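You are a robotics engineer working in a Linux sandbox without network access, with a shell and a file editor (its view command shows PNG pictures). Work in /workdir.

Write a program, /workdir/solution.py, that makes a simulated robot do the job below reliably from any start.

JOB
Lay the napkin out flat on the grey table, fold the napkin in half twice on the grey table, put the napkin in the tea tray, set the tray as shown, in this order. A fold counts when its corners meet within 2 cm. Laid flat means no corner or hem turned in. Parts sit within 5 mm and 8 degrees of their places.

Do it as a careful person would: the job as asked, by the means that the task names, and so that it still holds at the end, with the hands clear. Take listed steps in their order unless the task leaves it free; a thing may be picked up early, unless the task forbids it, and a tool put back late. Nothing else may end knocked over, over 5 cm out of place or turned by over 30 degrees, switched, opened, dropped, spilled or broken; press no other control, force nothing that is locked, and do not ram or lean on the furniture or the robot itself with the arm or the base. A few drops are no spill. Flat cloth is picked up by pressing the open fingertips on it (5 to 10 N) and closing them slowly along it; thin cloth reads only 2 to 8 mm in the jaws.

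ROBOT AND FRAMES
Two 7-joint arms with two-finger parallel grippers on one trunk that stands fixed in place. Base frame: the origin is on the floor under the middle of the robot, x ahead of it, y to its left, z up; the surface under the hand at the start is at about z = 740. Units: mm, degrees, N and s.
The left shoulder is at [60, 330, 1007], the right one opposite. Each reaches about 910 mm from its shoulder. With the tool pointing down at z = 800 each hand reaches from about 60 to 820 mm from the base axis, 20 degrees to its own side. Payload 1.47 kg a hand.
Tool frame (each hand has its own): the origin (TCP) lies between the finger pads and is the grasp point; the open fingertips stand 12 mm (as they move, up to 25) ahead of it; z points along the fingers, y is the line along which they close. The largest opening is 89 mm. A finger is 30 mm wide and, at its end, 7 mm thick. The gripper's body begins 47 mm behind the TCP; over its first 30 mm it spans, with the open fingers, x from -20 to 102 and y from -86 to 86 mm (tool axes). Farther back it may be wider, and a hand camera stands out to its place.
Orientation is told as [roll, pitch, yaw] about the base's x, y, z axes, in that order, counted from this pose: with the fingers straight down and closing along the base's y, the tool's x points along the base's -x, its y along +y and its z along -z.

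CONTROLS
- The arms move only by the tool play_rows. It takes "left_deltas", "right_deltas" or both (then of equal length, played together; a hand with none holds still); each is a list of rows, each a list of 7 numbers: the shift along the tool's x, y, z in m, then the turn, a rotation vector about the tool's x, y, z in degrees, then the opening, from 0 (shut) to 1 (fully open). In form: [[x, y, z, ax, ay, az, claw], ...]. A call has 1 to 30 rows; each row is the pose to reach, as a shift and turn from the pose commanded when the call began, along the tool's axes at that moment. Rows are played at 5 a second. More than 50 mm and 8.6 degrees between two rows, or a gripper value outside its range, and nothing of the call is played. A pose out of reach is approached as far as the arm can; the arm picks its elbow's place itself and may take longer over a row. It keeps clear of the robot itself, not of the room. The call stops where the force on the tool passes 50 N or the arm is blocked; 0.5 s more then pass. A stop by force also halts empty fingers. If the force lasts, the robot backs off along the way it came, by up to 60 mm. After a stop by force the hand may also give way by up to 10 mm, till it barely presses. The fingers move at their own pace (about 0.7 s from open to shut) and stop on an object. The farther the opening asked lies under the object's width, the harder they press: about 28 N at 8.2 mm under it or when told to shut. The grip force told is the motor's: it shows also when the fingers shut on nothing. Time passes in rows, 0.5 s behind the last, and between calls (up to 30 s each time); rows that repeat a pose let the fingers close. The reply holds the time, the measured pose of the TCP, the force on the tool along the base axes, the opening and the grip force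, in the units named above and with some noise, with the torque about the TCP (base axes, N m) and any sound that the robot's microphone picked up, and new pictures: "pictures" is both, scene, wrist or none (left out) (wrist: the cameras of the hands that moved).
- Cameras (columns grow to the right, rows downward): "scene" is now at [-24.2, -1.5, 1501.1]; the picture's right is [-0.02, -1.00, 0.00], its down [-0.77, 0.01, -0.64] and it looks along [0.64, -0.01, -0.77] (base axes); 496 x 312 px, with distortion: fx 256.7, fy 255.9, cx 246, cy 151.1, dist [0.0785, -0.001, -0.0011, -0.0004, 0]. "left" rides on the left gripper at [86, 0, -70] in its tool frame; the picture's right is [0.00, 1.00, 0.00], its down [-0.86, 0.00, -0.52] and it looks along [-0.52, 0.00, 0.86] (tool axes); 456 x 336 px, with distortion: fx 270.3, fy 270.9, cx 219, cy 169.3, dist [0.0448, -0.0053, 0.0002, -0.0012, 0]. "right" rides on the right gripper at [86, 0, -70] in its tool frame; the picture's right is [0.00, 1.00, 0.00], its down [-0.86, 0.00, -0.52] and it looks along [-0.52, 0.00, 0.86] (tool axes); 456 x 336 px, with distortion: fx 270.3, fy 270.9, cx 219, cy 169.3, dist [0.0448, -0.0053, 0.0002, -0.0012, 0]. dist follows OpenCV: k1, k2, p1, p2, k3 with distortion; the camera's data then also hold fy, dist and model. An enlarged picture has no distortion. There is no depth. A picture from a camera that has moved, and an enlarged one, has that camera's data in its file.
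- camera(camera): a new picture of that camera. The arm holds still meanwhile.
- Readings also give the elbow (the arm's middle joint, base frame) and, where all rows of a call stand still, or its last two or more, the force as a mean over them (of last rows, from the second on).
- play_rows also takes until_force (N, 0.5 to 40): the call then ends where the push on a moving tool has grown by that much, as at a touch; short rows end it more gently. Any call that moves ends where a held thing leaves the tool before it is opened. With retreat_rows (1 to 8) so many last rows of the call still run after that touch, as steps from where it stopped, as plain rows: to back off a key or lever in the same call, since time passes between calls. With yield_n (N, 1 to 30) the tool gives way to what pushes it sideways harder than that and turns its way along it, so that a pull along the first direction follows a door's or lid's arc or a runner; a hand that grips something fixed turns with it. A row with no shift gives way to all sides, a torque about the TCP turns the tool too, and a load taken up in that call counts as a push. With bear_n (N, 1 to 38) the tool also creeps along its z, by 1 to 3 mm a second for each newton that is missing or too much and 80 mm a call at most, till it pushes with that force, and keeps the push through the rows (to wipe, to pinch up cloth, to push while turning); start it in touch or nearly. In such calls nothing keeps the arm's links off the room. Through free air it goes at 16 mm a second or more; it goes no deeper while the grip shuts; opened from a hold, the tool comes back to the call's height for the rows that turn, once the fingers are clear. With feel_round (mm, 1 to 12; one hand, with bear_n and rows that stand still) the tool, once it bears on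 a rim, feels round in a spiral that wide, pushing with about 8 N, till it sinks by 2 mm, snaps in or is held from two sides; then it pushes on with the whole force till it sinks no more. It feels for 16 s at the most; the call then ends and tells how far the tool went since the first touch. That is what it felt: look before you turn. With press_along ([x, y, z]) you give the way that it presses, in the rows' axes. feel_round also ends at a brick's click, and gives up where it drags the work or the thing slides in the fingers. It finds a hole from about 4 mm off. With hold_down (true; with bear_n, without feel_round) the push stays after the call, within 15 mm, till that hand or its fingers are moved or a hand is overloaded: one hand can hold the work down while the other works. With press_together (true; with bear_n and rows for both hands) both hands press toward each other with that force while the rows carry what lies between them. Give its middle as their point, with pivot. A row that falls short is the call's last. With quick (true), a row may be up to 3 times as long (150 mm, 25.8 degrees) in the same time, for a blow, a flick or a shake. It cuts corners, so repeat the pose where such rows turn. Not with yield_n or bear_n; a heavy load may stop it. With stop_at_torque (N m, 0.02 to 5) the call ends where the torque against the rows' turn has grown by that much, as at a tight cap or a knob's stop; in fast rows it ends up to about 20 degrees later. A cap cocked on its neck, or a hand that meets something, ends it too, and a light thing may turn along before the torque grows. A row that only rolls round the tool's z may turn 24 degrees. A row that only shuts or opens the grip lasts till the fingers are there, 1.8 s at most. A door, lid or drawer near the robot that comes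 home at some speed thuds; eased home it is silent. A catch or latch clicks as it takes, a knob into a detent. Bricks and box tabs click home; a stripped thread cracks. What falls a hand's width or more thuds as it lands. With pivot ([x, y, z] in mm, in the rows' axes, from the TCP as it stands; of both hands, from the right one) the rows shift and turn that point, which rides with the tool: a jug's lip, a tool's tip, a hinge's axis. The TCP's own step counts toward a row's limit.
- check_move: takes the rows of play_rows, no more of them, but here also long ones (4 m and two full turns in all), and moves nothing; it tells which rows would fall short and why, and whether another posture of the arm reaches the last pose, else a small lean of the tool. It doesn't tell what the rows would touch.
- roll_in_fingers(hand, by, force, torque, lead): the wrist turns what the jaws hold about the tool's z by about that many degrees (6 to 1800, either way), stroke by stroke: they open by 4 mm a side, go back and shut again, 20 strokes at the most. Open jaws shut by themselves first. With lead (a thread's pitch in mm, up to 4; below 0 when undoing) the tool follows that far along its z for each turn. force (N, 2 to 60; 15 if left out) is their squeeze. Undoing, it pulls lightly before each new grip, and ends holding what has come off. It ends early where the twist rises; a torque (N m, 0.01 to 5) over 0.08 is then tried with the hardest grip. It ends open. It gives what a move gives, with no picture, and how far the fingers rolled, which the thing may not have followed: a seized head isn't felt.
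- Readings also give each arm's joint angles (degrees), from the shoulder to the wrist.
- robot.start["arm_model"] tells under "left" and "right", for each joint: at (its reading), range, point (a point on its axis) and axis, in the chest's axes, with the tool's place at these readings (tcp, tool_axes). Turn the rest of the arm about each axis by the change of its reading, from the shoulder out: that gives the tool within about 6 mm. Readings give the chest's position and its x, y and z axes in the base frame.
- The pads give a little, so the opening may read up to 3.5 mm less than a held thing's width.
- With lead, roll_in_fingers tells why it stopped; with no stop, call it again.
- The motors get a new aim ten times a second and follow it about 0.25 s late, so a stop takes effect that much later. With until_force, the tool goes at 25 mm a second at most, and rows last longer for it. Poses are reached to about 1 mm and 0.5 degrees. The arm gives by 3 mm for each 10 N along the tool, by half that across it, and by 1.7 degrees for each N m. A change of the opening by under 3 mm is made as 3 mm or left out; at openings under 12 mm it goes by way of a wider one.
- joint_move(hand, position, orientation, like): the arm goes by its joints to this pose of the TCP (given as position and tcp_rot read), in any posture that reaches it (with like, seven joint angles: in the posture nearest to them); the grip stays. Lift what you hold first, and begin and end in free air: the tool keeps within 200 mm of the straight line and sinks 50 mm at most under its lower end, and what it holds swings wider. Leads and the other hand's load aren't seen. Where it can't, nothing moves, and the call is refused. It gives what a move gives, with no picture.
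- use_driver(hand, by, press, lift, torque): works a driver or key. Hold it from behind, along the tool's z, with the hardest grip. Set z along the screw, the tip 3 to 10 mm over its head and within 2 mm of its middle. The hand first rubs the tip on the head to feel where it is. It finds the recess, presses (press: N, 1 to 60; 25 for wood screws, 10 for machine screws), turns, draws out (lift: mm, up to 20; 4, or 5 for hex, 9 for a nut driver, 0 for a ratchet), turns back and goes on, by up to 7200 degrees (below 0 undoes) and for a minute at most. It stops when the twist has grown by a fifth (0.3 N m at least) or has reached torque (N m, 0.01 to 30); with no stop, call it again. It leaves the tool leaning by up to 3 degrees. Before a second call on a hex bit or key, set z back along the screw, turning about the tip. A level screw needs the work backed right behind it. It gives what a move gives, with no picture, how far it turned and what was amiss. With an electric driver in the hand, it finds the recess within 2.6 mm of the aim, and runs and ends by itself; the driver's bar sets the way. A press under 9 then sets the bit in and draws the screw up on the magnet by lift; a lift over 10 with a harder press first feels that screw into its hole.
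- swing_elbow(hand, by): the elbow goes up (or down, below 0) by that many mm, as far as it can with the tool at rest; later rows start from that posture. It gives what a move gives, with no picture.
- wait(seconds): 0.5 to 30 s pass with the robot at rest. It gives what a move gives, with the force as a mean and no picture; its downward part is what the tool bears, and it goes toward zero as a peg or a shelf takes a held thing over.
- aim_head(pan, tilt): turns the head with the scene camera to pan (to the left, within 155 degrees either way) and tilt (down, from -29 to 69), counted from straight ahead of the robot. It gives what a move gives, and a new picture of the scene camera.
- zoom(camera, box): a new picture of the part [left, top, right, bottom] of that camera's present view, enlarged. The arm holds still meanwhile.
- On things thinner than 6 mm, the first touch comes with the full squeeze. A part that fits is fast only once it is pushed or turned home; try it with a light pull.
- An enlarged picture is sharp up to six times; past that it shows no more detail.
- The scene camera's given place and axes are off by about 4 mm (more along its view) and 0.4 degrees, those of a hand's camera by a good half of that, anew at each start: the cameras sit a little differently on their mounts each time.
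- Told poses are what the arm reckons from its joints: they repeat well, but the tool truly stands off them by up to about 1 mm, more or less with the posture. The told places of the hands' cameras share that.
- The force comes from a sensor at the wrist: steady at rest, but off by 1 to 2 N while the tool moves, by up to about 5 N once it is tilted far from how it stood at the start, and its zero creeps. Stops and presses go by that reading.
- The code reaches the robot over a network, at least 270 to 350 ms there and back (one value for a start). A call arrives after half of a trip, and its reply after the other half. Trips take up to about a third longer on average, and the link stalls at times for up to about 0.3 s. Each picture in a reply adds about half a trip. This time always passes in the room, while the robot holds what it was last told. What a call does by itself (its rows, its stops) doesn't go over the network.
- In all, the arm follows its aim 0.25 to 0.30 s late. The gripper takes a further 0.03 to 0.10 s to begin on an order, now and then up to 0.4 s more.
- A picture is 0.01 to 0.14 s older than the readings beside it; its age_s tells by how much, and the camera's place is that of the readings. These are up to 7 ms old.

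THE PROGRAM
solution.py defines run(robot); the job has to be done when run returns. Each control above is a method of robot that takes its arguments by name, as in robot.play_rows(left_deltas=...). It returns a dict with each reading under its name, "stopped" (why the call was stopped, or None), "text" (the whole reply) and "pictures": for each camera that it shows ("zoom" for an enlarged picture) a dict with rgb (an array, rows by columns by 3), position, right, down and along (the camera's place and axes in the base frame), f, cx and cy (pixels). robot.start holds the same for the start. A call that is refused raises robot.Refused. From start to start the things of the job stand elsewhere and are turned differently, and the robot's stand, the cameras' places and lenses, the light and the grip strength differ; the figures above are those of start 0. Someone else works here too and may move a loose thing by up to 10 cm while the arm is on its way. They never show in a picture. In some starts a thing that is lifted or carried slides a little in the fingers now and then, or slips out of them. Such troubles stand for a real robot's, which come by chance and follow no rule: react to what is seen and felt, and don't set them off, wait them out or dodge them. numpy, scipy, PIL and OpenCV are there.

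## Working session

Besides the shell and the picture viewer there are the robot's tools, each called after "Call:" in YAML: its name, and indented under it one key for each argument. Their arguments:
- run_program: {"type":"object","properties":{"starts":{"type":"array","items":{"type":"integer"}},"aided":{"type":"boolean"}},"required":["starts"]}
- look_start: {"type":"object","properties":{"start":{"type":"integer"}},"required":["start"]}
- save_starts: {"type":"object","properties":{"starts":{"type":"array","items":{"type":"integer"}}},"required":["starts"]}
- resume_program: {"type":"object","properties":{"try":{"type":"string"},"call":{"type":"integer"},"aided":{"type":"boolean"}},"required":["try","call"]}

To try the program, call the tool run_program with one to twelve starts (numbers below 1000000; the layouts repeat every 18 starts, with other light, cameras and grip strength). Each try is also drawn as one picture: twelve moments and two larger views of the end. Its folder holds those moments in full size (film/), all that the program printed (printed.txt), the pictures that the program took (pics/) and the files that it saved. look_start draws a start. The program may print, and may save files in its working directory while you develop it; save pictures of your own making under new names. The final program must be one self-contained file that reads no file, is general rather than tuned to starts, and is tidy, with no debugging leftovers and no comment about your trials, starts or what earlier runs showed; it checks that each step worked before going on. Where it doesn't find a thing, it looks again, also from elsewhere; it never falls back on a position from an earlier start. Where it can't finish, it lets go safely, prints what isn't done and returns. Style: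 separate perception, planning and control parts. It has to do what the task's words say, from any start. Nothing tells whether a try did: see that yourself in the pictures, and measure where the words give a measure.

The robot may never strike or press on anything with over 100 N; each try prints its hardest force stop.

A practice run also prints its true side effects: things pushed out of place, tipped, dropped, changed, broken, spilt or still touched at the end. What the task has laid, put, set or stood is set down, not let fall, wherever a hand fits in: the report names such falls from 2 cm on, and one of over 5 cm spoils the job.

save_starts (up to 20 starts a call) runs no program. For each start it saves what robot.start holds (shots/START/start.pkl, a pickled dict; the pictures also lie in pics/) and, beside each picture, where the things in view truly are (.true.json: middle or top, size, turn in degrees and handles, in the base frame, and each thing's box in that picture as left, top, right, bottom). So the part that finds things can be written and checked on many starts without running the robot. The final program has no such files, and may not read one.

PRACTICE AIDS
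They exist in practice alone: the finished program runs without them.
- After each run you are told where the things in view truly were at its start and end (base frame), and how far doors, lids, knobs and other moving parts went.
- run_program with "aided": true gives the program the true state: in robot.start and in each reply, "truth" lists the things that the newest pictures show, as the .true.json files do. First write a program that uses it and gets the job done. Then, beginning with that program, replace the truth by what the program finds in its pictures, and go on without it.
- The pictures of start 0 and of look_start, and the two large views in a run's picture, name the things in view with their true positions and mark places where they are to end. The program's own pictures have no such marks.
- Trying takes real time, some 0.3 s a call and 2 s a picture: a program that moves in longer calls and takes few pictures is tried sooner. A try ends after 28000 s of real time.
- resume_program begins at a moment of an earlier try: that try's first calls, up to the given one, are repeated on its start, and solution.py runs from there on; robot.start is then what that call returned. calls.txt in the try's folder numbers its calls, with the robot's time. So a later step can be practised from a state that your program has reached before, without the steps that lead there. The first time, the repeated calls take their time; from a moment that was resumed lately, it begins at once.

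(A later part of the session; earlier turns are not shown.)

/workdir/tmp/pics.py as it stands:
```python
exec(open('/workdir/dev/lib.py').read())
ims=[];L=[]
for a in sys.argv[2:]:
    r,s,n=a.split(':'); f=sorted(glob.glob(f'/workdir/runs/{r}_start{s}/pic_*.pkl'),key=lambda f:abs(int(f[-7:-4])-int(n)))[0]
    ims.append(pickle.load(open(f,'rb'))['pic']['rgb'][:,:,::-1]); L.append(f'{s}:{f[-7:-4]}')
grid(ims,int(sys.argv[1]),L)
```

```bash
cd /workdir && cat src/22_napkin.py src/30_planning.py src/40_control.py
```

```text
# ----------------------------------------------------------------------------
# Perception: the napkin
# ----------------------------------------------------------------------------

Room = namedtuple("Room", "near far right left")  # the free part of the table that the left hand can work on
FAR, LEFT, NEAR, RIGHT = range(4)                 # the sides of the napkin


def yellowness(colours):
    """High for the napkin's yellow, near zero for grey, white and wood in any light."""
    return colours[..., 2] - np.maximum(colours[..., 1], 0.12 - colours[..., 1])


class Cloth:
    """The napkin as it lies in a top view."""

    def __init__(self, view, mask, yellow):
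        self.view, self.mask, self.yellow = view, mask, yellow
        self.area = mask.sum() * view.scale ** 2
        self.centre = view.places(mask).mean(0)
        self.whole = not (grown(mask, 3) & ~view.seen).any()
        contour = max(cv2.findContours(mask.astype(np.uint8), cv2.RETR_EXTERNAL, cv2.CHAIN_APPROX_NONE)[0], key=len)
        points = view.place(contour[:, 0])
        if cv2.contourArea(contour, oriented=True) < 0:
            points = points[::-1]
        run = np.r_[0, np.cumsum(np.linalg.norm(np.diff(points, axis=0), axis=1))]
        # The outline runs anticlockwise in steps of 2 mm.
        self.outline = np.stack([np.interp(np.arange(0, run[-1], 2.0), run, points[:, k]) for k in (0, 1)], 1)

    def across_stripes(self, places, blur=8.0):
        """The direction across the stripes at each place."""
        inner = grown(self.mask, -4 / self.view.scale)
        slope_y, slope_x = np.gradient(cv2.GaussianBlur(self.yellow, (0, 0), 1.0 / self.view.scale))
        doubled = [cv2.GaussianBlur(part * inner, (0, 0), blur / self.view.scale)
                   for part in (slope_x ** 2 - slope_y ** 2, 2 * slope_x * slope_y)]
        angle = np.arctan2(self.view.at(doubled[1], places), self.view.at(doubled[0], places)) / 2
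        return np.stack([np.cos(angle), np.sin(angle)], -1)

    def tangents(self, reach=5):
        chords = np.roll(self.outline, -reach, 0) - np.roll(self.outline, reach, 0)
        return chords / np.maximum(np.linalg.norm(chords, axis=1, keepdims=True), 1e-6)


def find_cloth(view):
    """The napkin in a top view, or None."""
    yellow = yellowness(view.tones)
    seeds = grown(grown((yellow > 0.22) & view.seen, -2 / view.scale), 8 / view.scale)
    pieces = blobs(seeds, 3000 / view.scale ** 2)
    if not pieces:
        return None
    around = grown(pieces[0], 30 / view.scale) & ~grown(pieces[0], 6 / view.scale) & view.seen
    ground, cloth = np.median(yellow[around]), np.percentile(yellow[pieces[0]], 65)
    yellow = ((yellow - ground) / (cloth - ground)).astype(np.float32)
    mask = (yellow > 0.45) & grown(pieces[0], 12 / view.scale) & view.seen
    mask = grown(grown(mask, -1 / view.scale), 1 / view.scale)
    mask = grown(grown(mask, 7 / view.scale), -7 / view.scale)
    return Cloth(view, ndimage.binary_fill_holes(blobs(mask)[0]), yellow)


def longest_hem(cloth):
    """The longest stretch of the outline on which the stripes end, and its inward normals."""
    tangents = cloth.tangents()
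    inward = tangents[:, ::-1] * [-1, 1]
    across = cloth.across_stripes(cloth.outline + 12 * inward)
    deep = cloth.view.at(cloth.mask.astype(float), cloth.outline + 40 * inward) > 0.5
    score = np.where((abs((across * tangents).sum(1)) > 0.7) & deep, 1.0, -1.5)
    best, total, first = (0.0, 0, 1), 0.0, 0
    for k, value in enumerate(np.tile(score, 2)):
        total, first = (total + value, first) if total > 0 else (value, k)
        if total > best[0] and k - first < len(score):
            best = (total, first, k + 1)
    stretch = np.arange(best[1], best[2]) % len(score)
    return cloth.outline[stretch], inward[stretch]


class Sheet:
    """The rectangle that fits the napkin's outline. Side k faces the direction angle + 90 k."""

    def __init__(self, cloth):
        outline, tangents = cloth.outline, cloth.tangents(8)
        angles = np.arctan2(tangents[:, 1], tangents[:, 0])
        angle = np.angle(np.exp(4j * angles).sum()) / 4
        for _ in range(3):
            angle = np.angle(np.exp(4j * angles[np.cos(4 * (angles - angle)) > 0.85]).sum() + 1e-6) / 4
        self.angle = float(np.degrees(angle))
        self.normals = np.array([unit(self.angle + 90 * k) for k in range(4)])
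        self.sides = np.zeros(4)
        for k, normal in enumerate(self.normals):
            out = outline @ normal
            on_side = (out > out.max() - 25) & (abs(tangents @ normal) < 0.25)
            self.sides[k] = np.median(out[on_side]) if on_side.any() else out.max()
        corner_gaps = np.linalg.norm(outline[None] - self.corners[:, None], axis=2).min(1)
        self.worst_gap = max(corner_gaps.max(), abs((outline @ self.normals.T - self.sides).max(1)).max())
        self.bluntness = [self.missing_tip(outline, k) for k in range(4)]
        self.add_white_hem(cloth)

    def missing_tip(self, outline, k):
        """By how much corner k falls short of the point where the two hems beside it would meet."""
        inside = (self.corners[k] - outline) @ self.normals[[k, (k + 1) % 4]].T
        hems = [inside[(along > 32) & (along < 75) & (across < 28), i] for i, (across, along)
                in enumerate((inside.T, inside.T[::-1]))]
        return (inside.sum(1).min() - sum(np.median(hem) if len(hem) else 0 for hem in hems)) / np.sqrt(2)

    def add_white_hem(self, cloth):
        """The yellow outline leaves out a white hem: it lies along the stripes, on the paler side."""
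        across = cloth.across_stripes(self.centre[None], 40.0)[0]
        first = int(abs(across @ self.normals[1]) > 0.7)
        paleness = cloth.view.tones[..., 0] + cloth.view.tones[..., 2]
        scores = []
        for k in (first, first + 2):
            hem = np.linspace(self.corners[k - 1], self.corners[k], 30)[3:-3]
            on, beyond = (cloth.view.at(paleness, hem + out * self.normals[k]) for out in (4, 11))
            scores.append(np.median(on - beyond))
        self.white_side = first + 2 * int(scores[1] > scores[0])
        self.sides[self.white_side] += STRIPE

    @property
    def corners(self):
        """Corner k lies between the sides k and k + 1."""
        feet = self.sides[:, None] * self.normals
        return feet + np.roll(feet, -1, 0)

    @property
    def centre(self):
        return self.corners.mean(0)

    @property
    def size(self):
        return self.sides[:2] + self.sides[2:]


def stripe_edge(cloth, sheet, place, inward):
    """The point of a side hem, near the place, that lies a whole number of stripes from the white hem."""
    if sheet.white_side in (LEFT, RIGHT):
        return place
    runs, lanes = np.arange(-20.0, 20.1, 0.5), np.multiply.outer(np.arange(0.0, 24.0, 2.0), inward)
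    ahead = -sheet.normals[sheet.white_side]
    yellow = cloth.view.at(cloth.yellow, place + lanes[:, None] + np.multiply.outer(runs + STRIPE / 2, ahead)).mean(0)
    yellow = ndimage.gaussian_filter1d(yellow, STRIPE, mode="nearest") + (abs(runs) > STRIPE_PITCH / 2)
    return place + runs[yellow.argmin()] * ahead


def centre_line(cloth, sheet):
    """Where the line along the middle of a strip meets its right hem, and that line's direction."""
    places = cloth.view.places(cloth.mask)
    runs = places @ sheet.normals[LEFT]
    right, left = (places[abs(runs - run) < 12].mean(0) for run in (25 - sheet.sides[RIGHT], sheet.sides[LEFT] - 40))
    along = unit(azimuth(left - right))
    return right - 25 * along, along


def find_room(cloth):
    """The free part of the table round the napkin, or None if an edge is not in the picture."""
    view = cloth.view
    left = find_edge(view, cloth.centre, cloth.mask, "left")
    near = left and find_edge(view, cloth.centre, cloth.mask | (view.y > left(view.x)), "near")
    if near is None:
        return None
    near = near(cloth.centre[1] - 100)
    left = left(near + 110)
    table = (view.x > near + 10) & (view.x < near + 400) & (view.y < left - 10) & view.seen & ~grown(cloth.mask, 15)
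    warmth = view.tones[..., 1] - np.median(view.tones[..., 1][table])
    things = grown(grown(table & (warmth > 0.1) & (view.y < cloth.centre[1] - 150), -4), 4)
    far, right = LEFT_HAND_RANGE
    return Room(near, min(near + 385, far), max(view.y[things].max(initial=-np.inf) + 30, right), left)


def centred(picture):
    """A hand's picture with its camera's place corrected: the shut fingers stand straight ahead of that place."""
    row, first = int(picture["cy"] + 0.25 * picture["f"]), int(picture["cx"]) - 60
    band = tones(picture["rgb"][row - 12:row + 13, first:first + 121])
    black = (band[..., 0] < np.percentile(band[..., 0], 80) - 0.6) & (yellowness(band) < 0.15)
    column = first + np.nonzero(black)[1].mean() if black.any() else picture["cx"]
    aside = FINGER_DEPTH * (column - picture["cx"]) / picture["f"]
    return {**picture, "position": picture["position"] - aside * np.array(picture["right"])}


def overlength(picture, place, sheet, inward):
    """By how much more cloth lies on the far side of a pinched place than on its near side."""
    view = TopView(centred(picture), place, 200)
    runs, lanes = np.arange(45.0, 170.0), np.multiply.outer(np.arange(50.0, 75.0, 4.0), inward)
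    lengths = []
    for way in sheet.normals[[FAR, NEAR]]:
        yellow = view.at(yellowness(view.tones), place + lanes[:, None] + np.multiply.outer(runs, way))
        cloth = np.pad(yellow > np.percentile(yellow[:, :50], 70) / 2, ((0, 0), (20, 20)))
        cloth = ndimage.binary_closing(cloth, np.ones((1, 13)))[:, 20:]
        lengths.append(np.median([row.argmax() + row[row.argmax():].argmin() for row in cloth]))
    return lengths[0] - lengths[1] + STRIPE * {FAR: 1, NEAR: -1}.get(sheet.white_side, 0)


# ----------------------------------------------------------------------------
# Planning: the napkin
# ----------------------------------------------------------------------------

Grip = namedtuple("Grip", "place heading")
HANG = 110.0  # how far the pack hangs under the fingertips that hold its spine


def hand_for(place):
    return "left" if place[1] > LEFT_HAND_RANGE[1] else "right"


def hem_middle(cloth):
    """A place just inside the middle of the longest free hem, heading into the cloth."""
    hem, inward = longest_hem(cloth)
    middle = len(hem) // 2
    heading = azimuth(inward[max(middle - 10, 0):middle + 10].mean(0))
    return Grip(hem[middle] + 22 * unit(heading), wrap(heading, 90))


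def within(room, place, margin):
    return np.clip(place, [room.near + margin, room.right + margin], [room.far - margin, room.left - margin])


def corner_towards(cloth, room, direction, inset=38.0):
    """A place to press on, just inside the cloth's farthest point in that direction."""
    tip = cloth.outline[np.argmax(cloth.outline @ unit(direction))]
    place = tip - inset * unit(azimuth(tip - cloth.centre))
    return np.array([max(place[0], room.near + 22), min(place[1], room.left - 22)])


def room_corner(room, direction):
    """How far a corner of the cloth may be drawn in that direction."""
    ahead, leftward = unit(direction) > 0
    return np.array([room.far - 65 if ahead else room.near + 70, room.left - 40 if leftward else room.right + 35])


def brushing(hand, sheet, corner):
    """The poses that skim the shut fingertips outward over a corner of the sheet."""
    tip, inward = sheet.corners[corner], -unit(sheet.angle + 45 + 90 * corner)
    lean = lean_to_reach(hand, over_table(tip, 60))
    return [tips_at(over_table(tip + inset * inward, height), 0, lean)
            for inset, height in ((40, 70), (40, 12), (38, 4), (38, 4), (20, 4), (0, 4), (-6, 4), (-6, 60))]


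def is_open(sheet, slack):
    """Whether the napkin shows its whole square, with no corner or hem turned in."""
    return sheet.worst_gap < 11 and max(sheet.bluntness) < 9 and sheet.size.min() > NAPKIN - slack


def is_nearly_open(sheet):
    return sheet.worst_gap < 45 and sheet.size.min() > NAPKIN - 30


def is_folded(sheet, folds):
    """Whether the napkin has the outline that so many true folds give."""
    return sheet.worst_gap < 26 and (abs(sheet.size - [NAPKIN / 2, NAPKIN / folds]) < 25).all()


def middle_line(cloth, sheet):
    """For each hand its end of the line that halves the sheet from left to right, its camera outside."""
    left, right = (stripe_edge(cloth, sheet, sheet.centre + (sheet.size[1] / 2 - 14) * outward, -outward)
                   for outward in sheet.normals[[LEFT, RIGHT]])
    return {"left": Grip(left, azimuth(left - right)), "right": Grip(right, azimuth(right - left))}


def ready_to_fold(sheet, room):
    """Whether the sheet lies wholly on the table, where both hands can take it."""
    on_table = sheet.corners[:, 0].min() > room.near and sheet.corners[:, 1].max() < room.left
    reach = distance(sheet.corners[2:].mean(0), SHOULDER["right"][:2])
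    return on_table and reach < 690 and abs(sheet.angle) < 20


def folding_place(room):
    return np.array([room.near + 175, room.right + NAPKIN / 2])


def tow(sheet, side, centre, inset=30.0):
    """Where to press inside that side, and where to draw that place to, to bring the sheet square to a new centre."""
    out, heading = sheet.size[side % 2] / 2 - inset, 90 * (side % 2)
    return (Grip(sheet.centre + out * sheet.normals[side], heading + sheet.angle),
            Grip(centre + out * unit(90 * side), heading))


def overhanging(sheet, room, side, by):
    """The sheet's centre when its near or its left side hangs so far over the table's edge."""
    (x, y), (depth, width) = folding_place(room), sheet.size
    return np.array([room.near - by + depth / 2, y] if side == NEAR else [x, room.left + by - width / 2])


def leaning_back(hand, point, heading, by):
    """The pinch whose fingers point back towards the robot by as near that angle as the arm's reach allows."""
    poses = [pinch_at(point, heading, (change - by, 0)) for change in sorted(np.arange(-30, 60, 2.5), key=abs)]
    return min(poses, key=lambda pose: max(abs(arm_span(hand, pose) - 435) - 190, 0))


def carrying(point, heading, slant, tilt=0.0):
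    """The pose that holds a hanging pack by its upper edge, which runs along the heading.

    The fingers come in at the slant within the pack's plane; the tilt turns that plane about the edge.
    """
    turn = Rotation.from_rotvec([*tilt * unit(heading), 0], degrees=True).as_matrix()
    return pinch_at(point, *heading_and_lean(turn @ tool_axes(heading, slant * unit(heading))))


def handing_over(place, slant):
    """The left hand's pose at the pack's closed corner, and the right hand's round the middle of its spine."""
    spine, inward = (np.r_[0, unit(slant + turn)] for turn in (-135, -45))
    corner = over_table(place, 220)
    return carrying(corner, 90, slant), carrying(corner + 60 * spine + 15 * inward, -90, -45 - slant)


def trailing(hand, place, room):
    """The poses that lift the napkin from a place, clear of everything, and trail it out on the free table."""
    points = [over_table(place, 390)] + [over_table(folding_place(room) + [0, run * SIDE[hand] - 25], height)
                                         for run, height in ((-85, 390), (-65, 160), (85, 25))]
    return [pinch_at(point, 0, lean_to_reach(hand, point)) for point in points]


def way_into(tray):
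    """The right hand's poses that draw a hanging pack over the tray's right rim, which combs its corners straight."""
    heading = (tray.row + 90) % 180 - 90
    path = ((0, 200, 0), (165, 175, 0), (165, HANG + 12, 0), (120, HANG - 2, 5), (75, HANG - 8, 15), (35, 85, 28),
            (-5, 55, 40), (-42, 26, 45))
    for slant in range(0, 31, 2):
        poses = [carrying(over_table(tray.bed + run * unit(heading - 90), height), heading, slant, -tilt)
                 for run, height, tilt in path]
        if max(arm_span("right", pose) for pose in poses) < 635:
            break
    return poses
# ----------------------------------------------------------------------------
# Control
# ----------------------------------------------------------------------------

PARKED = {hand: tcp_at([400, 420 * side, 1030], 0, opening=FULL_OPEN) for hand, side in SIDE.items()}


class Arms:
    """Moves the hands along poses and keeps the robot's latest readings."""

    def __init__(self, robot):
        self.robot = robot
        self.readings = dict(robot.start)
        self.camera_error = {hand: np.zeros(2) for hand in HANDS}  # along the picture's right and down
        self.opening = {hand: self.width(hand) for hand in HANDS}       # as last asked for

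    def call(self, control, **arguments):
        try:
            reply = getattr(self.robot, control)(**arguments)
        except self.robot.Refused as refusal:
            raise Failed(f"the robot refused a move: {refusal}") from None
        self.readings.update(reply)
        return reply

    def width(self, hand):
        return self.readings[hand + "_gripper_width"]

    def holds(self, hand):
        return self.width(hand) > self.opening[hand] + 0.7

    def force(self, hand):
        return np.array(self.readings[hand + "_ft_force"])

    def measured(self, hand):
        """Where the hand stands, its opening being the one last asked for."""
        axes = Rotation.from_euler("xyz", self.readings[hand + "_tcp_rot"], degrees=True).as_matrix()
        heading, lean = heading_and_lean(axes @ np.diag([-1.0, 1.0, -1.0]))
        position = np.array(self.readings[hand + "_position"], float)
        return tcp_at(position, wrap(heading, azimuth(position - SHOULDER[hand])), lean, self.opening[hand])

    def pose(self, hand):
        """Where the hand was told to stand: it gives way to the force on it."""
        pose, force = self.measured(hand), self.force(hand)
        if np.linalg.norm(force) < 2.5:
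            return pose
        axes = axes_of(pose)
        return shifted(pose, -axes @ (axes.T @ force * [0.15, 0.15, 0.3]))

    def move(self, ways, step=45.0, turn=8.0, **options):
        """Takes each named hand through its list of poses, the hands in step with each other."""
        now = {hand: self.pose(hand) for hand in ways}
        rows = {hand: [] for hand in ways}
        for goals in zip(*ways.values()):
            goals = {hand: np.array(goal, float) for hand, goal in zip(ways, goals)}
            count = 1
            for hand, goal in goals.items():
                goal[3] = wrap(goal[3], azimuth(goal[:3] - SHOULDER[hand]))
                change = goal - now[hand]
                count = max(count, np.linalg.norm(change[:3]) / step, np.linalg.norm(change[3:6]) / turn)
            for hand, goal in goals.items():
                rows[hand] += list(np.linspace(now[hand], goal, int(np.ceil(count)) + 1)[1:])
            now = goals
        return self.play(rows, **options)

    def go(self, hand, *poses, **options):
        return self.move({hand: poses}, **options)

    def play(self, rows, **options):
        count = len(next(iter(rows.values())))
        base = {hand: self.pose(hand) for hand in HANDS}
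        if min(gap_between(*(rows[h][k] if h in rows else base[h] for h in HANDS)) for k in range(count)) < 0:
            raise Failed("the hands would meet")
        for first in range(0, count, 30):
            deltas = {}
            for hand in rows:
                part = rows[hand][first:first + 30]
                deltas[hand + "_deltas"] = [self.row(base[hand], pose) for pose in part]
                base[hand], self.opening[hand] = part[-1], part[-1][6]
            reply = self.call("play_rows", **deltas, **options)
            if reply["stopped"] and "left the tool" in reply["stopped"]:
                raise Slipped("what was held has slipped out")
            if reply["stopped"]:
                if "until_force" not in options:
                    raise Failed("a move was stopped: " + reply["stopped"])
                break
            if "out of reach" in reply["text"] and any(distance(self.pose(h)[:3], base[h][:3]) > 10 for h in rows):
                raise Failed("a place is out of reach")
        return reply

    @staticmethod
    def row(base, pose):
        back = axes_of(base).T
        turn = Rotation.from_matrix(back @ axes_of(pose)).as_rotvec(degrees=True)
        return np.r_[back @ (pose[:3] - base[:3]) / 1000, turn, np.clip(pose[6] / FULL_OPEN, 0, 1)].tolist()

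    def swing(self, hand, pose, posture=None):
        """Goes through free air to the pose: by the joints, to end in that posture or elbow up, or else straight."""
        out = azimuth(pose[:3] - SHOULDER[hand])
        side = SIDE[hand]
        angles = Rotation.from_matrix(axes_of(pose) @ np.diag([-1.0, 1.0, -1.0])).as_euler("xyz", degrees=True)
        try:
            self.call("joint_move", hand=hand, position=pose[:3].tolist(), orientation=angles.tolist(),
                      like=posture or [-side * out, 0, 0, 100, 0, 70, side * wrap(pose[3] - out)])
        except Failed:
            self.go(hand, pose)
        if abs(self.opening[hand] - pose[6]) > 1:
            self.go(hand, pose, pose, pose)

    def park(self, hand):
        if distance(self.pose(hand)[:3], PARKED[hand][:3]) > 20:
            self.go(hand, PARKED[hand])

    def rise(self, hands, by, opening):
        """Lifts the hands straight up, whether or not they lose hold of something on the way."""
        poses = {hand: opened(shifted(self.pose(hand), [0, 0, by]), opening) for hand in hands}
        for _ in range(3):
            with suppress(Slipped):
                return self.move({hand: [pose] for hand, pose in poses.items()})

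    def let_go(self, hand):
        """Lowers what the hand holds until it rests, opens the fingers and lifts them clear."""
        pose = self.pose(hand)
        if self.holds(hand):
            with suppress(Slipped):
                self.creep(hand, shifted(pose, [0, 0, TABLE + 20 - pose[2]]))
        pose = opened(self.measured(hand), min(self.width(hand) + 16, FULL_OPEN))
        self.go(hand, pose, pose, pose, shifted(pose, [0, 0, max(TABLE + 150 - pose[2], 0)]), step=25)

    def creep(self, hand, pose):
        """Goes slowly to the pose. Tells whether the tool met something on the way and stopped there."""
        return bool(self.go(hand, pose, step=3, until_force=3.0)["stopped"])

    def picture(self, hand):
        picture = self.call("camera", camera=hand)["pictures"][hand]
        error = self.camera_error[hand] @ [picture["right"], picture["down"]]
        return {**picture, "position": picture["position"] - error}

    def calibrate(self, hand, pictures, places):
        """Learns how the camera sits from where one thing is seen in two pictures with different headings."""
        first, second = (np.array([picture["right"][:2], picture["down"][:2]]) for picture in pictures)
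        error = np.linalg.solve((first - second).T, places[0] - places[1])
        if np.linalg.norm(error) > 9:
            raise Failed("a thing has moved between two pictures")
        self.camera_error[hand] += error
```

```bash
cd /workdir && cat src/50_napkin_steps.py; cat dev/e_drop.py dev/hooks.py dev/drops.sh dev/pics.py
```

```text
# ----------------------------------------------------------------------------
# Steps: the napkin
# ----------------------------------------------------------------------------

VIEW_HEIGHT = 440.0
PINCH_OPENING = 40.0
OVERHANG = 24.0                        # of a hem that is to be taken by its faces
SCOOP_GAP = 7.0                        # between the table's edge and the fingertips that take it
SCOOP_POSTURE = [-90, 45, 60, 115, -10, 55, -20]  # leaves the shoulder room to turn while the hand comes inward
PACK_THICKNESS = 2.15                  # the least that all four layers read in the jaws
CORNER_BITE = 30.0                     # how far they reach over the pack's closed corner


class NapkinWork:
    """Spreads, folds and stows the napkin."""

    def __init__(self, arms):
        self.arms = arms
        self.room = None                # the free part of the table
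        self.cloth = self.sheet = None  # the napkin as last seen
        self.folds = 0

    def view_from(self, place, height, heading=0.0):
        """The napkin as a hand's camera sees it from over the place, or None."""
        hand = hand_for(place)
        self.arms.park("right" if hand == "left" else "left")
        self.arms.swing(hand, camera_at(over_table(place, height), heading))
        picture = self.arms.picture(hand)
        return find_cloth(TopView(picture, picture["position"], 420, fingers=True))

    def find(self):
        """Looks over the table, from one place after another, for the napkin and the room round it."""
        self.arms.swing("right", PARKED["right"])
        for place in ((470, 280), (600, 340), (400, 200), (560, 100), (560, -250), (560, -500)):
            cloth = self.view_from(place, 520)
            self.room = self.room or (cloth and find_room(cloth))
            if cloth and self.room:
                return self.look(cloth.centre)
        raise Failed("the napkin is not to be seen on the table")

    def look(self, centre, heading=0.0):
        """Looks down on the napkin, which is expected to have its middle at that place."""
        for _ in range(3):
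            self.cloth = self.view_from(centre - 55 * unit(heading), VIEW_HEIGHT, heading)
            if self.cloth is None or self.cloth.whole or distance(self.cloth.centre, centre) < 15:
                break
            centre = self.cloth.centre
        if self.cloth is None:
            raise Failed("the napkin is not where it was expected")
        self.sheet = Sheet(self.cloth)

    def calibrate(self):
        """Sees the napkin with the hand turned two ways: the difference tells how the camera sits."""
        pictures, places = [], []
        for heading in (-75, 0):
            self.look(self.sheet.centre, heading)
            pictures.append(self.cloth.view.picture)
            places.append(self.cloth.centre)
        self.arms.calibrate("left", pictures, places)
        self.look(self.sheet.centre)

    def slide(self, starts, goals, opening, level=0.0):
        """Presses the fingertips on the cloth, which lies at that level or lower, and draws it along."""
        def tips(hand, grip, height):
            lean = lean_to_reach(hand, over_table(grip.place, 0))
            return tips_at(over_table(grip.place, level + height), grip.heading, lean, opening)

        waiting = 4 + int(level / 2)
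        self.arms.move({h: [tips(h, starts[h], 110), tips(h, starts[h], 8)] for h in starts})
        self.arms.move({h: [tips(h, starts[h], 3)] * waiting + [tips(h, goals[h], 3)] * 2 for h in starts},
                       step=18, turn=5, bear_n=4)
        self.arms.rise(starts, 90, max(opening, 60))

    def drag(self, start, goal, opening=80.0):
        self.slide({"left": start}, {"left": goal}, opening)
        turn = Rotation.from_euler("z", goal.heading - start.heading, degrees=True).as_matrix()[:2, :2]
        self.look(goal.place + turn @ (self.cloth.centre - start.place))

    def drag_hem(self):
        self.drag(hem_middle(self.cloth), Grip(np.array([self.room.near + 200, self.room.right + 25]), 90))

    def drag_corner(self, direction):
        """Draws a corner as far as there is room: what is turned under behind it rolls out."""
        self.drag(Grip(corner_towards(self.cloth, self.room, direction), 90),
                  Grip(room_corner(self.room, direction), 90), 20)

    def stretch(self, direction):
        """Holds a corner down with the right hand and draws the opposite one away, to pull pleats out."""
        held, drawn = (corner_towards(self.cloth, self.room, d) for d in (direction, direction + 180))
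        if distance(held, drawn) < 190:
            return
        slack = np.clip(NAPKIN * np.sqrt(2) - 76 - distance(held, drawn), 0, 120)
        goal = within(self.room._replace(far=np.inf), drawn + (slack + 12) * unit(azimuth(drawn - held)), 15)
        self.slide({"left": Grip(drawn, 90), "right": Grip(held, 90)},
                   {"left": Grip(goal, 90), "right": Grip(held, 90)}, 20)
        self.look(self.cloth.centre)

    def comb(self, side):
        """Slides one side over the table's edge, where what is turned under falls open, and draws the sheet back."""
        flap = max(self.sheet.bluntness[side - 1], self.sheet.bluntness[side])
        for inset in (30, np.clip(52 + 2 * flap, 76, 120)):
            self.drag(*tow(self.sheet, side, overhanging(self.sheet, self.room, side, inset - 18), inset))
        self.drag(*tow(self.sheet, (side + 2) % 4, folding_place(self.room)))

    def brush_corners(self):
        """Skims the shut fingertips outward over each corner, to lay down a tip that stands up."""
        for corners in ({"left": 0, "right": 3}, {"left": 1, "right": 2}):
            self.arms.move({hand: brushing(hand, self.sheet, k) for hand, k in corners.items()}, step=25)
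        self.look(self.sheet.centre)

    def flatten(self):
        """Opens the heap by one of its hems, then drags, stretches and combs it until it lies as a whole square."""
        moves = [partial(self.drag_corner, 45), partial(self.drag_corner, -135), partial(self.stretch, -135),
                 partial(self.drag_corner, 135), partial(self.drag_corner, -45), partial(self.stretch, -45)]
        for count, move in enumerate([self.drag_hem] + moves * 3):
            for side in (NEAR, LEFT):
                if is_nearly_open(self.sheet):
                    self.comb(side)
                    if self.sheet.worst_gap < 18 and ready_to_fold(self.sheet, self.room):
                        self.brush_corners()
                        if is_open(self.sheet, max(11, count + 6)):
                            return
            move()
        raise Failed("the napkin does not come flat")

    def work_fingers(self, grips, start, end):
        """Presses the fingertips on the cloth, takes them slowly from one opening to the other and lifts a little."""
        def tips(hand, height, opening):
            return opened(tips_at(over_table(grips[hand].place, height), grips[hand].heading, opening=start), opening)

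        self.arms.move({h: [tips(h, 12, start)] for h in grips})
        openings = [start] * 7 + list(np.linspace(start, end, 9)) + [end] * 3
        with suppress(Slipped):
            self.arms.move({h: [tips(h, 5, opening) for opening in openings] for h in grips}, bear_n=10)
        self.arms.rise(grips, 30, end)

    def unevenness(self, grips):
        """By how much the two halves of the pinched napkin differ in length, at the worse of its two sides."""
        if not all(map(self.arms.holds, HANDS)):
            return np.inf
        return max(abs(overlength(self.arms.picture(hand), grip.place, self.sheet, -unit(grip.heading)))
                   for hand, grip in grips.items())

    def pinch_middle(self):
        """Pinches both ends of the middle line; where a fingertip has slipped, smooths the cloth and starts again."""
        for allowed in (11, 14, 20):
            grips = middle_line(self.cloth, self.sheet)
            self.arms.move({h: [tips_at(over_table(grip.place, 130), grip.heading, opening=PINCH_OPENING)]
                            for h, grip in grips.items()})
            self.work_fingers(grips, PINCH_OPENING, 0)
            if self.unevenness(grips) < allowed:
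                return grips
            self.work_fingers(grips, 0, PINCH_OPENING + 25)
            self.arms.rise(HANDS, 80, FULL_OPEN)
            self.look(self.sheet.centre)
            self.flatten()
        raise Failed("the napkin could not be pinched at its middle")

    def fold_once(self):
        """Lifts the flat napkin by its middle line and draws it, doubled, back onto the table over the near edge."""
        grips = self.pinch_middle()
        half = distance(grips["left"].place, grips["right"].place) / 2
        edge = np.array([self.room.near, folding_place(self.room)[1]])

        def pose(hand, centre, height, back, opening=0.0, turn=0.0):
            point = over_table(centre + SIDE[hand] * half * unit(turn + 90), height)
            return opened(leaning_back(hand, point, turn + 90 * SIDE[hand], back), opening)

        path = ((-55, 150, 10), (-55, 80, 28), (10, 60, 28), (90, 35, 24), (160, 12, 18), (185, 10, 18))
        release = ((185, 10, 18, 12), (189, 10, 18, 24), (199, 11, 18, 28), (219, 20, 18, 28), (225, 45, 18, 28),
                   (175, 120, 10, 40))
        self.arms.move({h: [pose(h, self.sheet.centre - [40, 0], 150, 0, turn=grips["left"].heading - 90)]
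                        + [pose(h, edge + [run, 0], *rest) for run, *rest in path] for h in HANDS}, step=20, turn=4)
        self.arms.move({h: [pose(h, edge + [run, 0], *rest) for run, *rest in release] for h in HANDS}, step=20)
        self.look(edge + [140, 0])
        if not is_folded(self.sheet, 1):
            raise Failed("the first fold is not true")
        self.folds = 1

    def measure_left_edge(self):
        edge = find_edge(self.cloth.view, self.cloth.centre, self.cloth.mask, "left")
        if edge and abs(edge(self.room.near + 110) - self.room.left) < 12:
            self.room = self.room._replace(left=edge(self.room.near + 110))

    def scoop(self, place):
        """Brings a finger up under the cloth that overhangs the left edge and shuts on it. Tells whether it holds."""
        def pose(out, height, opening):
            return lower_finger_at(over_table(place + [0, out], height), 0, (0, out / 5 - 65), opening)

        above = pinch_at(over_table(place + [0, 30], 130), 0, (0, -50), 64)
        self.arms.swing("left", shifted(above, [0, 0, 60]), SCOOP_POSTURE)
        self.arms.go("left", above, pose(48, -30, 64), pose(0, -30, 64))
        self.arms.go("left", *[pose(0, 0, opening) for opening in (64, 64, 48, 32, 20, 8, 0, 0, 0, 0)], step=12)
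        if self.arms.holds("left"):
            return True
        self.arms.go("left", pose(0, 0, 30), pose(40, 0, 30), above)
        return False

    def take_strip_end(self):
        """Slides the strip's left end over the table's edge and takes it. Tells its centre line and where on it."""
        length, left_end = self.sheet.size[1], self.room.left + OVERHANG
        for count in range(5):
            right_end, along = centre_line(self.cloth, self.sheet)
            self.drag(Grip(right_end + (length - 50) * along, azimuth(along)),
                      Grip(np.array([self.room.near + 100, left_end - 50]), 90))
            right_end, along = centre_line(self.cloth, self.sheet)
            run = (self.room.left + SCOOP_GAP - right_end[1]) / along[1]
            lies_well = abs(right_end[1] + length - left_end) < 5 + count and abs(along[0]) < 0.05 + 0.02 * count
            if lies_well and self.scoop(right_end + run * along - [10, 0]):
                return right_end - [10, 0], along, run, length - run
        raise Failed("the end of the folded napkin could not be taken")

    def fold_again(self):
        """Takes the strip's left end by its faces and lays it on the other end."""
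        self.measure_left_edge()
        right_end, along, start, end = self.take_strip_end()
        end += 4

        def pose(run, height, lean, opening=0.0):
            return pinch_at(over_table(right_end + run * along, height), azimuth(along) - 90, lean * along, opening)

        path = ((.02, 20, -55), (.15, 50, -30), (.35, 75, 0), (.6, 75, 20), (.85, 45, 40), (1, 20, 50))
        self.arms.go("left", *[pose(start + share * (end - start), *rest) for share, *rest in path], step=20)
        self.arms.go("left", pose(end, 20, 50, 20), pose(end, 20, 50, 20), pose(end - 30, 40, 50, 20),
                     pose(end - 40, 120, 30, 40), step=15)
        self.look(right_end + [0, NAPKIN / 4])
        if not is_folded(self.sheet, 2):
            raise Failed("the second fold is not true")
        self.folds = 2

    def lift_pack(self):
        """Turns the pack's closed corner over the table's edge, takes it there and lifts it."""
        corner = np.array([self.room.near + 105, self.room.left + SCOOP_GAP + CORNER_BITE])
        start = Grip(self.sheet.centre, self.sheet.angle)
        goal = Grip(corner - self.sheet.size / 2 @ [unit(45), unit(135)], 45)
        for _ in range(3):
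            self.drag(start, goal)
            tip = max(self.sheet.corners, key=lambda point: point[1])
            place = np.array([tip[0], self.room.left + SCOOP_GAP])
            if abs(tip[1] - corner[1]) < 10 and self.scoop(place):
                self.arms.go("left", pinch_at(over_table(place, 25), 0, (0, -60)),
                             pinch_at(over_table(place - [20, 40], 110), 0, (0, -30)),
                             pinch_at(over_table([min(place[0] - 30, 470), place[1] - 90], 220), 0), step=30)
                return
            start = Grip(goal.place + tip - corner, self.sheet.angle % 90)
        raise Failed("the corner of the folded napkin could not be taken")

    def hand_over(self):
        """Passes the hanging pack to the right hand, which takes it by the middle of its spine."""
        place = np.array([np.clip(self.room.near + 150, 410, 520), self.room.right + 150])
        left, right = handing_over(place, 0)
        self.arms.go("left", left, step=30)
        self.arms.swing("right", opened(shifted(right, [0, -120, 70]), 76))
        inward = axes_of(right)[:, 2]
        for deeper in (0, 10):
            grip = shifted(right, deeper * inward)
            self.arms.go("right", opened(shifted(right, -60 * inward), 76),
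                         *[opened(grip, opening) for opening in (76, 55, 35, 20, 8, 0, 0, 0, 0)], step=20)
            if self.arms.width("right") > PACK_THICKNESS:
                break
        if not self.arms.holds("right"):
            raise Failed("the right hand has missed the napkin")
        left, right = handing_over(place, -45)
        self.arms.move({"left": [left], "right": [shifted(right, [0, 0, -deeper])]}, turn=5)
        back = -axes_of(left)[:, 2]
        self.arms.go("left", *[opened(shifted(left, away * back), 30) for away in (0, 0, 50, 150)], step=25)

    def carry_over(self, tray):
        self.arms.go("right", shifted(self.arms.pose("right"), [0, -30, 20]), way_into(tray)[0], step=30, turn=6)

    def lay_in(self, tray):
        """Lays the hanging pack in the tray and slips the lower finger out from under it."""
        way = way_into(tray)
        back = unit(way[0][3] + 90)
        self.arms.go("right", *way[:2], step=30, turn=6)
        self.arms.go("right", *way[2:], step=15)
        self.arms.go("right", *[opened(shifted(way[-1], [*away * back, up]), 22)
                                for away, up in ((0, 0), (0, 0), (36, 26), (28, 100))], step=15)

    def settle(self, tray):
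        """Looks at the pack in the tray, and slides it to the middle of its compartment if it lies on a rim."""
        for _ in range(3):
            self.arms.go("right", view_from_above(tray.bed, 330))
            view = TopView(self.arms.picture("right"), tray.bed, 260, height=TABLE + TRAY_FLOOR + 4, fingers=True)
            cloth = find_cloth(view)
            if cloth is None or not tray.beds(cloth.centre):
                break
            if not is_folded(Sheet(cloth), 2):
                raise Failed("the napkin has come undone in the tray")
            if tray.beds(cloth.outline):
                return
            self.slide({"right": Grip(cloth.centre, 0)}, {"right": Grip(tray.bed, 0)}, 40, TRAY_RIM)
        raise Failed("the napkin does not lie in the tray")

    def recover(self):
        """Lays what a hand still holds of the napkin on the free table, and looks for the napkin anew."""
        for hand in sorted(HANDS[::-1], key=self.arms.holds):
            if [h for h in HANDS if self.arms.holds(h)] == [hand]:
                with suppress(Slipped):
                    self.arms.go(hand, *trailing(hand, self.arms.pose(hand), self.room), step=25)
            pose = opened(self.arms.pose(hand), 30)
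            with suppress(Failed):
                self.arms.go(hand, pose, pose, shifted(pose, -80 * axes_of(pose)[:, 2]), step=25)
            self.arms.swing(hand, PARKED[hand])
        self.find()

    def fold(self):
        """Lays the napkin flat and folds it twice, going on from the folds that it is seen to have kept."""
        if not self.folds or not is_folded(self.sheet, self.folds):
            self.folds = 0
            self.flatten()
            self.calibrate()
            self.fold_once()
        if self.folds == 1:
            self.fold_again()

    def stow(self, tea):
        self.arms.park("left")
        tray = tea.find_tray()
        self.look(self.sheet.centre)
        self.lift_pack()
        self.hand_over()
        self.carry_over(tray)
        self.lay_in(tea.confirm_tray())

    def fold_and_stow(self, tea):
        """Does the napkin's part of the job. Once the napkin has left the free table it is not dragged back."""
        if self.cloth.centre[1] > self.room.right:
            self.fold()
            self.stow(tea)
        self.arms.park("left")
        self.settle(tea.tray or tea.find_tray())
RNG=np.random.default_rng(start_no())
DROPS={'saucer':RNG.integers(2),'beaker':RNG.integers(2),'caddy':0}
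ARMED=[False]
_carry=TrayWork.carry
def carry(s,kind,part,picture,goal):
    if distance(part.place,goal)>60:
        ARMED[0]=DROPS[kind.name]==0; DROPS[kind.name]-=1
    try: return _carry(s,kind,part,picture,goal)
    finally: ARMED[0]=False
TrayWork.carry=carry
_go=Arms.go
def go(s,hand,*poses,**k):
    s.dropping=ARMED[0] and k.get('step')==35
    return _go(s,hand,*poses,**k)
Arms.go=go
_play=Arms.play
def play(s,rows,**k):
    if getattr(s,'dropping',False):
        s.dropping=ARMED[0]=False
        R=rows['right']; n=int(RNG.uniform(0.55,1.0)*len(R)); R=R[:n]+[opened(r,r[6]+22) for r in (R[n:]+[R[-1]]*3)[:3]]
        with suppress(Slipped): _play(s,{'right':R},**k)
        s.call('wait',seconds=2); log('DROP',s.n)
        raise Slipped('injected')
    return _play(s,rows,**k)
Arms.play=play
_print=print
def print(*a,**k):
    if 'file' not in k: _print('PRINT',getattr(ARMS,'n',0),*a,file=LOG,flush=True)
    else: _print(*a,**k)
_ft=TrayWork.set_tray
def st(s):
    s.find_tray(); log('STATE',s.arms.n,parts(s.arms)); _ft(s)
TrayWork.set_tray=st
@guarded
def run(robot):
    global ARMS
    ARMS=a=Arms(robot); room=true_room(a); a.swing('left',PARKED['left']); w=TrayWork(a,room)
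    free=partial(a.let_go,'right')
    insist(w.calibrate,free,3)
    try: insist(w.set_tray,free,9); log('DONE')
    except Failed as f: log('GAVE UP',f)
    a.swing('right',PARKED['right'])
# ---- development hooks ----
import pickle,time
np.set_printoptions(precision=1,suppress=True,linewidth=200)
LOG=open('log.txt','a')
def log(*a): print(*a,file=LOG,flush=True)
_i=Arms.__init__
def _ini(s,r):
    _i(s,r); s.opening={h:0.0 if s.readings[h+'_grip_force']>10 else s.width(h) for h in HANDS}
Arms.__init__=_ini
_call=Arms.call
def call(s,c,**k):
    s.n=getattr(s,'n',0)+1
    r=_call(s,c,**k)
    if r.get('stopped') and 'as much as was asked' not in r['stopped']: log('STOPPED',s.n,r['stopped'])
    for l in r['text'].split('\n'):
        if 'reach' in l or 'sound' in l or 'heard' in l: log('NOTE',s.n,l[:170])
    return r
Arms.call=call
def truth(a,name): return [t for t in a.readings.get('truth',[]) if t['name']==name]
def tc(a):
    t=truth(a,'napkin'); return np.array(t[0]['own_corners']) if t else np.zeros((4,3))
def rel(a,tag):
    t=truth(a,'napkin')
    log(tag,'n',getattr(a,'n',0),'t',a.readings['time'],*([(tc(a)-[0,0,740]).astype(int).tolist(),t[0]['lies_open'],t[0]['top_z']] if t else []),'w',a.width('left'),a.width('right'))
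def show(a,h,tag=''):
    st=a.readings; log(tag,h,'n',getattr(a,'n',0),a.measured(h),'F',st[h+'_ft_force'],'w',a.width(h),'j',np.round(st[h+'_joint angles']).astype(int).tolist())
_look=NapkinWork.look
def look(s,*a,**k):
    _look(s,*a,**k); rel(s.arms,'look'); S=s.sheet; c=s.cloth
    log('sheet',S.centre,S.size,round(S.angle,1),round(S.worst_gap,1),round(max(S.bluntness),1),c.whole,S.white_side)
    pickle.dump(dict(pic=c.view.picture,truth=s.arms.readings.get('truth')),open(f'look_{s.arms.n:03d}.pkl','wb'))
NapkinWork.look=look
def after(cls,name):
    f=getattr(cls,name)
    def g(s,*a,**k):
        r=f(s,*a,**k); rel(s.arms,name+(' '+str(r) if isinstance(r,(bool,np.bool_)) else '')); return r
    setattr(cls,name,g)
def true_lane(a):
    ys=[t['centre'][1]+(175 if t['name'] in('cup board',) else 168 if t['name']=='tea tray' else 30) for t in a.readings['truth'] if 'centre' in t and t['name'] not in('napkin','tea tray leaflet')]
    return max(max(ys)+28+147,70)
def guarded(f):
    def run(robot):
        import traceback
        try: f(robot)
        except Exception: log(traceback.format_exc()[-600:]); print('EXC')
    return run
def start_no():
    import os
    return int(os.getcwd().split('start')[-1])
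def gaps(a,tag=''):
    C=tc(a); D=np.linalg.norm(C[:,None]-C[None],axis=2)
    if D.max()<100: log('GAPS'+tag,round(D.max(),1),(C-C[C[:,2].argmin()]).astype(int).tolist()); return
    D[np.eye(4)>0]=999; o=np.argsort(-C[:,1]); lo=[i for i in (0,3)]
    log('GAPS'+tag,D.min(1)[[o[0],o[-1]]],[(C[i]-C[D[i].argmin()]).astype(int).tolist() for i in lo])
def true_room(a):
    T=truth(a,'grey table')[0]['top']; near=T[0]-339.5
    return Room(near,min(near+385,850),true_lane(a)-147,T[1]+600)
def parts(a):
    T=a.readings.get('truth',[]); tr=[t for t in T if t['name']=='tea tray' and 'centre' in t]
    return [(t['name'].split()[-1][0],[int(v) for v in t['centre']],t['tilt']) for t in T if t['name'] in('red saucer','green tea beaker','copper tea caddy')]
def traced(cls,name,fmt=lambda r:''):
    f=getattr(cls,name)
    def g(s,*a,**k):
        r=f(s,*a,**k); log(name,'n',s.arms.n,'t',s.arms.readings['time'],*[x.name for x in a if isinstance(x,Kind)],fmt(r),'w',s.arms.width('right')); return r
    setattr(cls,name,g)
traced(TrayWork,'locate',lambda r:f'{r[0].centre} {r[0].tilt:.0f}')
traced(TrayWork,'pick',lambda r:round(r,1)); traced(TrayWork,'carry',str); traced(TrayWork,'stand_up'); traced(TrayWork,'nudge'); traced(TrayWork,'set_part'); traced(TrayWork,'survey',str)
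_pic=Arms.picture
def pic(s,c):
    p=_pic(s,c); pickle.dump(dict(pic=p,truth=s.readings.get('truth')),open(f'pic_{s.n:03d}.pkl','wb')); return p
Arms.picture=pic
for m in ('scoop','lift_pack','hand_over','lay_in'): after(NapkinWork,m)
_ov=overlength
OV=[]
def overlength(p,place,sheet,inward):
    r=_ov(p,place,sheet,inward); OV.append(r); return r
_un=NapkinWork.unevenness
def true_asym(s,grips):
    C=tc(s.arms); out=[]
    for h in HANDS:
        q=s.arms.measured(h)[:2]; c=C[np.argsort(np.linalg.norm(C[:,:2]-q,axis=1))[:2]]; d=(c[:,:2]-q)@s.sheet.normals[0]
        out.append(d.sum()+(np.sign(d)*(c[:,2]-741)*0.3).sum())
    return np.array(out)
def un(s,grips):
    OV.clear(); r=_un(s,grips); T=true_asym(s,grips)
    log('ASYM',s.arms.n,'true',T.round(),'seen',[o if o is None else round(o) for o in OV],'w',s.arms.width('left'),s.arms.width('right')); return r
NapkinWork.unevenness=un
def zoom(a,centre,half=130):
    p=a.scene; c=project(p,np.array(centre,float)); d=np.linalg.norm(np.array(centre)-p['position']); r=half*p['f']/d
    a.call('zoom',camera='scene',box=[int(max(c[0]-1.4*r,0)),int(max(c[1]-r,0)),int(min(c[0]+1.4*r,495)),int(min(c[1]+r,311))])
    log('zoom',a.n,(tc(a)-[0,0,740]).astype(int).tolist())
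#!/bin/bash
cd /workdir; for d in $(ls -d runs/$1_*); do echo -n "== ${d##*start} "; grep -E "^PRINT|^DROP|^DONE|^GAVE|Error|^nudge|^stand_up" $d/log.txt | sed "s/Trying again: //; s/PRINT //; s/ t [0-9.]*//; s/ w [0-9.]*//; s/ n / /; s/a finger met something beside the/met/; s/what was held has slipped out/SLIP/" | grep -v injected | cut -c1-60 | tr -s ' ' | tr '\n' ';' | cut -c1-520; echo; done
# pics.py RUN cols scale start:n ... (nearest saved picture at or before n)
exec(open('/workdir/dev/lib.py').read())
run,cols,sc=sys.argv[1],int(sys.argv[2]),float(sys.argv[3]); ims=[];labs=[]
for a in sys.argv[4:]:
    k,ns=a.split(':')
    for n in ns.split(','):
        F=[f for f in sorted(glob.glob(f'/workdir/runs/{run}_start{k}/pic_*.pkl')) if int(f[-7:-4])<=int(n)]
        p=pickle.load(open(F[-1],'rb')); ims.append(cv2.resize(np.ascontiguousarray(p['pic']['rgb'][...,::-1]),None,fx=sc,fy=sc,interpolation=cv2.INTER_AREA)); labs.append(f'{k} {F[-1][-7:-4]}')
grid(ims,cols,labs)
```

```bash
cd /workdir && for k in 211 224 229; do echo "=== $k"; grep -E "^STATE|^locate|^PRINT|^DROP|^stand_up|^GAVE" runs/069_start$k/log.txt | cut -c1-220 | tail -14; ls runs/069_start$k/pic_* | tail -8 | xargs -n1 basename | tr '\n' ' '; done; cat dev/lib.py
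```

```text
=== 211
locate n 173 t 349.9 caddy [ 717.7 -158.9  768.8] 93 w 88.9
PRINT 176 Trying again: a finger met something beside the caddy.
STATE 179 [('s', [623, -139, 752], 0), ('b', [623, -139, 779], 0), ('s', [769, -157, 752], 0), ('b', [770, -156, 779], 0), ('c', [720, -158, 771], 90)]
locate n 185 t 372.2 caddy [ 717.9 -158.6  769.1] 91 w 88.9
PRINT 188 Trying again: a finger met something beside the caddy.
STATE 191 [('s', [623, -139, 752], 0), ('b', [623, -139, 779], 0), ('s', [770, -157, 752], 0), ('b', [772, -156, 779], 0), ('c', [720, -158, 771], 90)]
locate n 197 t 394.2 caddy [ 717.9 -158.8  769.2] 90 w 88.9
PRINT 200 Trying again: a finger met something beside the caddy.
STATE 203 [('s', [623, -139, 752], 0), ('b', [623, -139, 779], 0), ('s', [771, -157, 752], 0), ('b', [772, -158, 779], 0), ('c', [720, -158, 771], 90)]
locate n 209 t 417.9 caddy [ 717.9 -158.8  769.1] 91 w 88.9
PRINT 212 Trying again: a finger met something beside the caddy.
STATE 215 [('s', [624, -139, 752], 0), ('b', [623, -139, 779], 0), ('s', [771, -157, 752], 0), ('b', [772, -158, 779], 0), ('c', [720, -158, 771], 90)]
locate n 221 t 440.1 caddy [ 717.9 -159.1  768.9] 94 w 88.4
GAVE UP a finger met something beside the caddy
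pic_203.pkl pic_205.pkl pic_207.pkl pic_209.pkl pic_215.pkl pic_217.pkl pic_219.pkl pic_221.pkl === 224
locate n 131 t 260.6 saucer [ 618.7 -179.7] 0 w 88.8
PRINT 134 Trying again: a finger met something beside the saucer.
STATE 136 [('s', [821, -178, 752], 0), ('b', [543, -281, 774], 0), ('s', [620, -180, 759], 30), ('b', [543, -349, 774], 0), ('c', [557, -503, 762], 90)]
locate n 142 t 283.0 saucer [ 819.2 -177.1] 0 w 88.8
locate n 148 t 291.0 saucer [ 618.7 -179.6] 0 w 88.8
PRINT 151 Trying again: a finger met something beside the saucer.
STATE 153 [('s', [821, -178, 752], 0), ('b', [543, -281, 774], 0), ('s', [620, -180, 759], 30), ('b', [543, -349, 774], 0), ('c', [557, -503, 762], 90)]
locate n 159 t 313.4 saucer [ 819.2 -177.1] 0 w 88.4
locate n 165 t 321.5 saucer [ 618.6 -179.7] 0 w 88.4
PRINT 168 Trying again: a finger met something beside the saucer.
STATE 170 [('s', [821, -178, 752], 0), ('b', [543, -281, 774], 0), ('s', [620, -180, 759], 30), ('b', [543, -349, 774], 0), ('c', [557, -503, 762], 90)]
locate n 176 t 342.9 saucer [ 819.2 -177. ] 0 w 88.8
locate n 182 t 350.7 saucer [ 618.7 -179.5] 0 w 88.8
GAVE UP a finger met something beside the saucer
pic_165.pkl pic_170.pkl pic_172.pkl pic_174.pkl pic_176.pkl pic_178.pkl pic_180.pkl pic_182.pkl === 229
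locate n 192 t 361.0 beaker [ 766.1 -157.9] 0 w 88.8
locate n 196 t 367.5 saucer [ 623.5 -139.9] 0 w 88.8
locate n 200 t 374.9 beaker [ 766.3 -158. ] 0 w 88.8
PRINT 209 Trying again: no beaker is to be seen.
STATE 211 [('s', [625, -140, 752], 0), ('b', [768, -158, 779], 0), ('s', [768, -157, 752], 0), ('b', [543, -293, 770], 47), ('c', [497, -327, 779], 0)]
locate n 215 t 398.6 beaker [ 766.2 -157.9] 0 w 88.8
locate n 219 t 405.0 saucer [ 623.4 -139.7] 0 w 88.8
locate n 223 t 411.4 beaker [ 766.3 -158.3] 0 w 88.8
PRINT 232 Trying again: no beaker is to be seen.
STATE 234 [('s', [625, -140, 752], 0), ('b', [768, -158, 779], 0), ('s', [768, -157, 752], 0), ('b', [543, -293, 770], 47), ('c', [497, -327, 779], 0)]
locate n 238 t 434.8 beaker [ 766.2 -157.9] 0 w 88.8
locate n 242 t 442.5 saucer [ 623.7 -140.3] 0 w 88.8
locate n 246 t 450.4 beaker [ 766.2 -158. ] 0 w 88.8
GAVE UP no beaker is to be seen
pic_240.pkl pic_242.pkl pic_244.pkl pic_246.pkl pic_248.pkl pic_250.pkl pic_252.pkl pic_254.pkl import glob,pickle,sys,os
exec(''.join(open(f).read() for f in sorted(glob.glob('/workdir/src/*.py'))))
np.set_printoptions(precision=1,suppress=True,linewidth=200)
def up(im): return np.ascontiguousarray(np.swapaxes(im,0,1)[::-1,::-1])
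def dot(view,im,p,col=(0,0,255),r=3,th=1): cv2.circle(im,tuple(np.round(view.pixel(p[:2])).astype(int).tolist()),r,col,th)
def grid(ims,cols,labels=None,out='/workdir/tmp/a.png'):
    H=max(i.shape[0] for i in ims); W=max(i.shape[1] for i in ims); ims=[np.pad(i,((0,H-i.shape[0]),(0,W-i.shape[1]),(0,0))) for i in ims]
    for i,l in zip(ims,labels or []): cv2.putText(i,l,(3,13),0,0.45,(0,0,0),3); cv2.putText(i,l,(3,13),0,0.45,(0,255,255),1)
    while len(ims)%cols: ims.append(ims[0]*0)
    cv2.imwrite(out,np.vstack([np.hstack(ims[i:i+cols]) for i in range(0,len(ims),cols)]))
```

```bash
cd /workdir && python3 dev/pics.py 069 3 0.9 211:219,221 224:182 229:248,250,252
```

```text
(no output)
```

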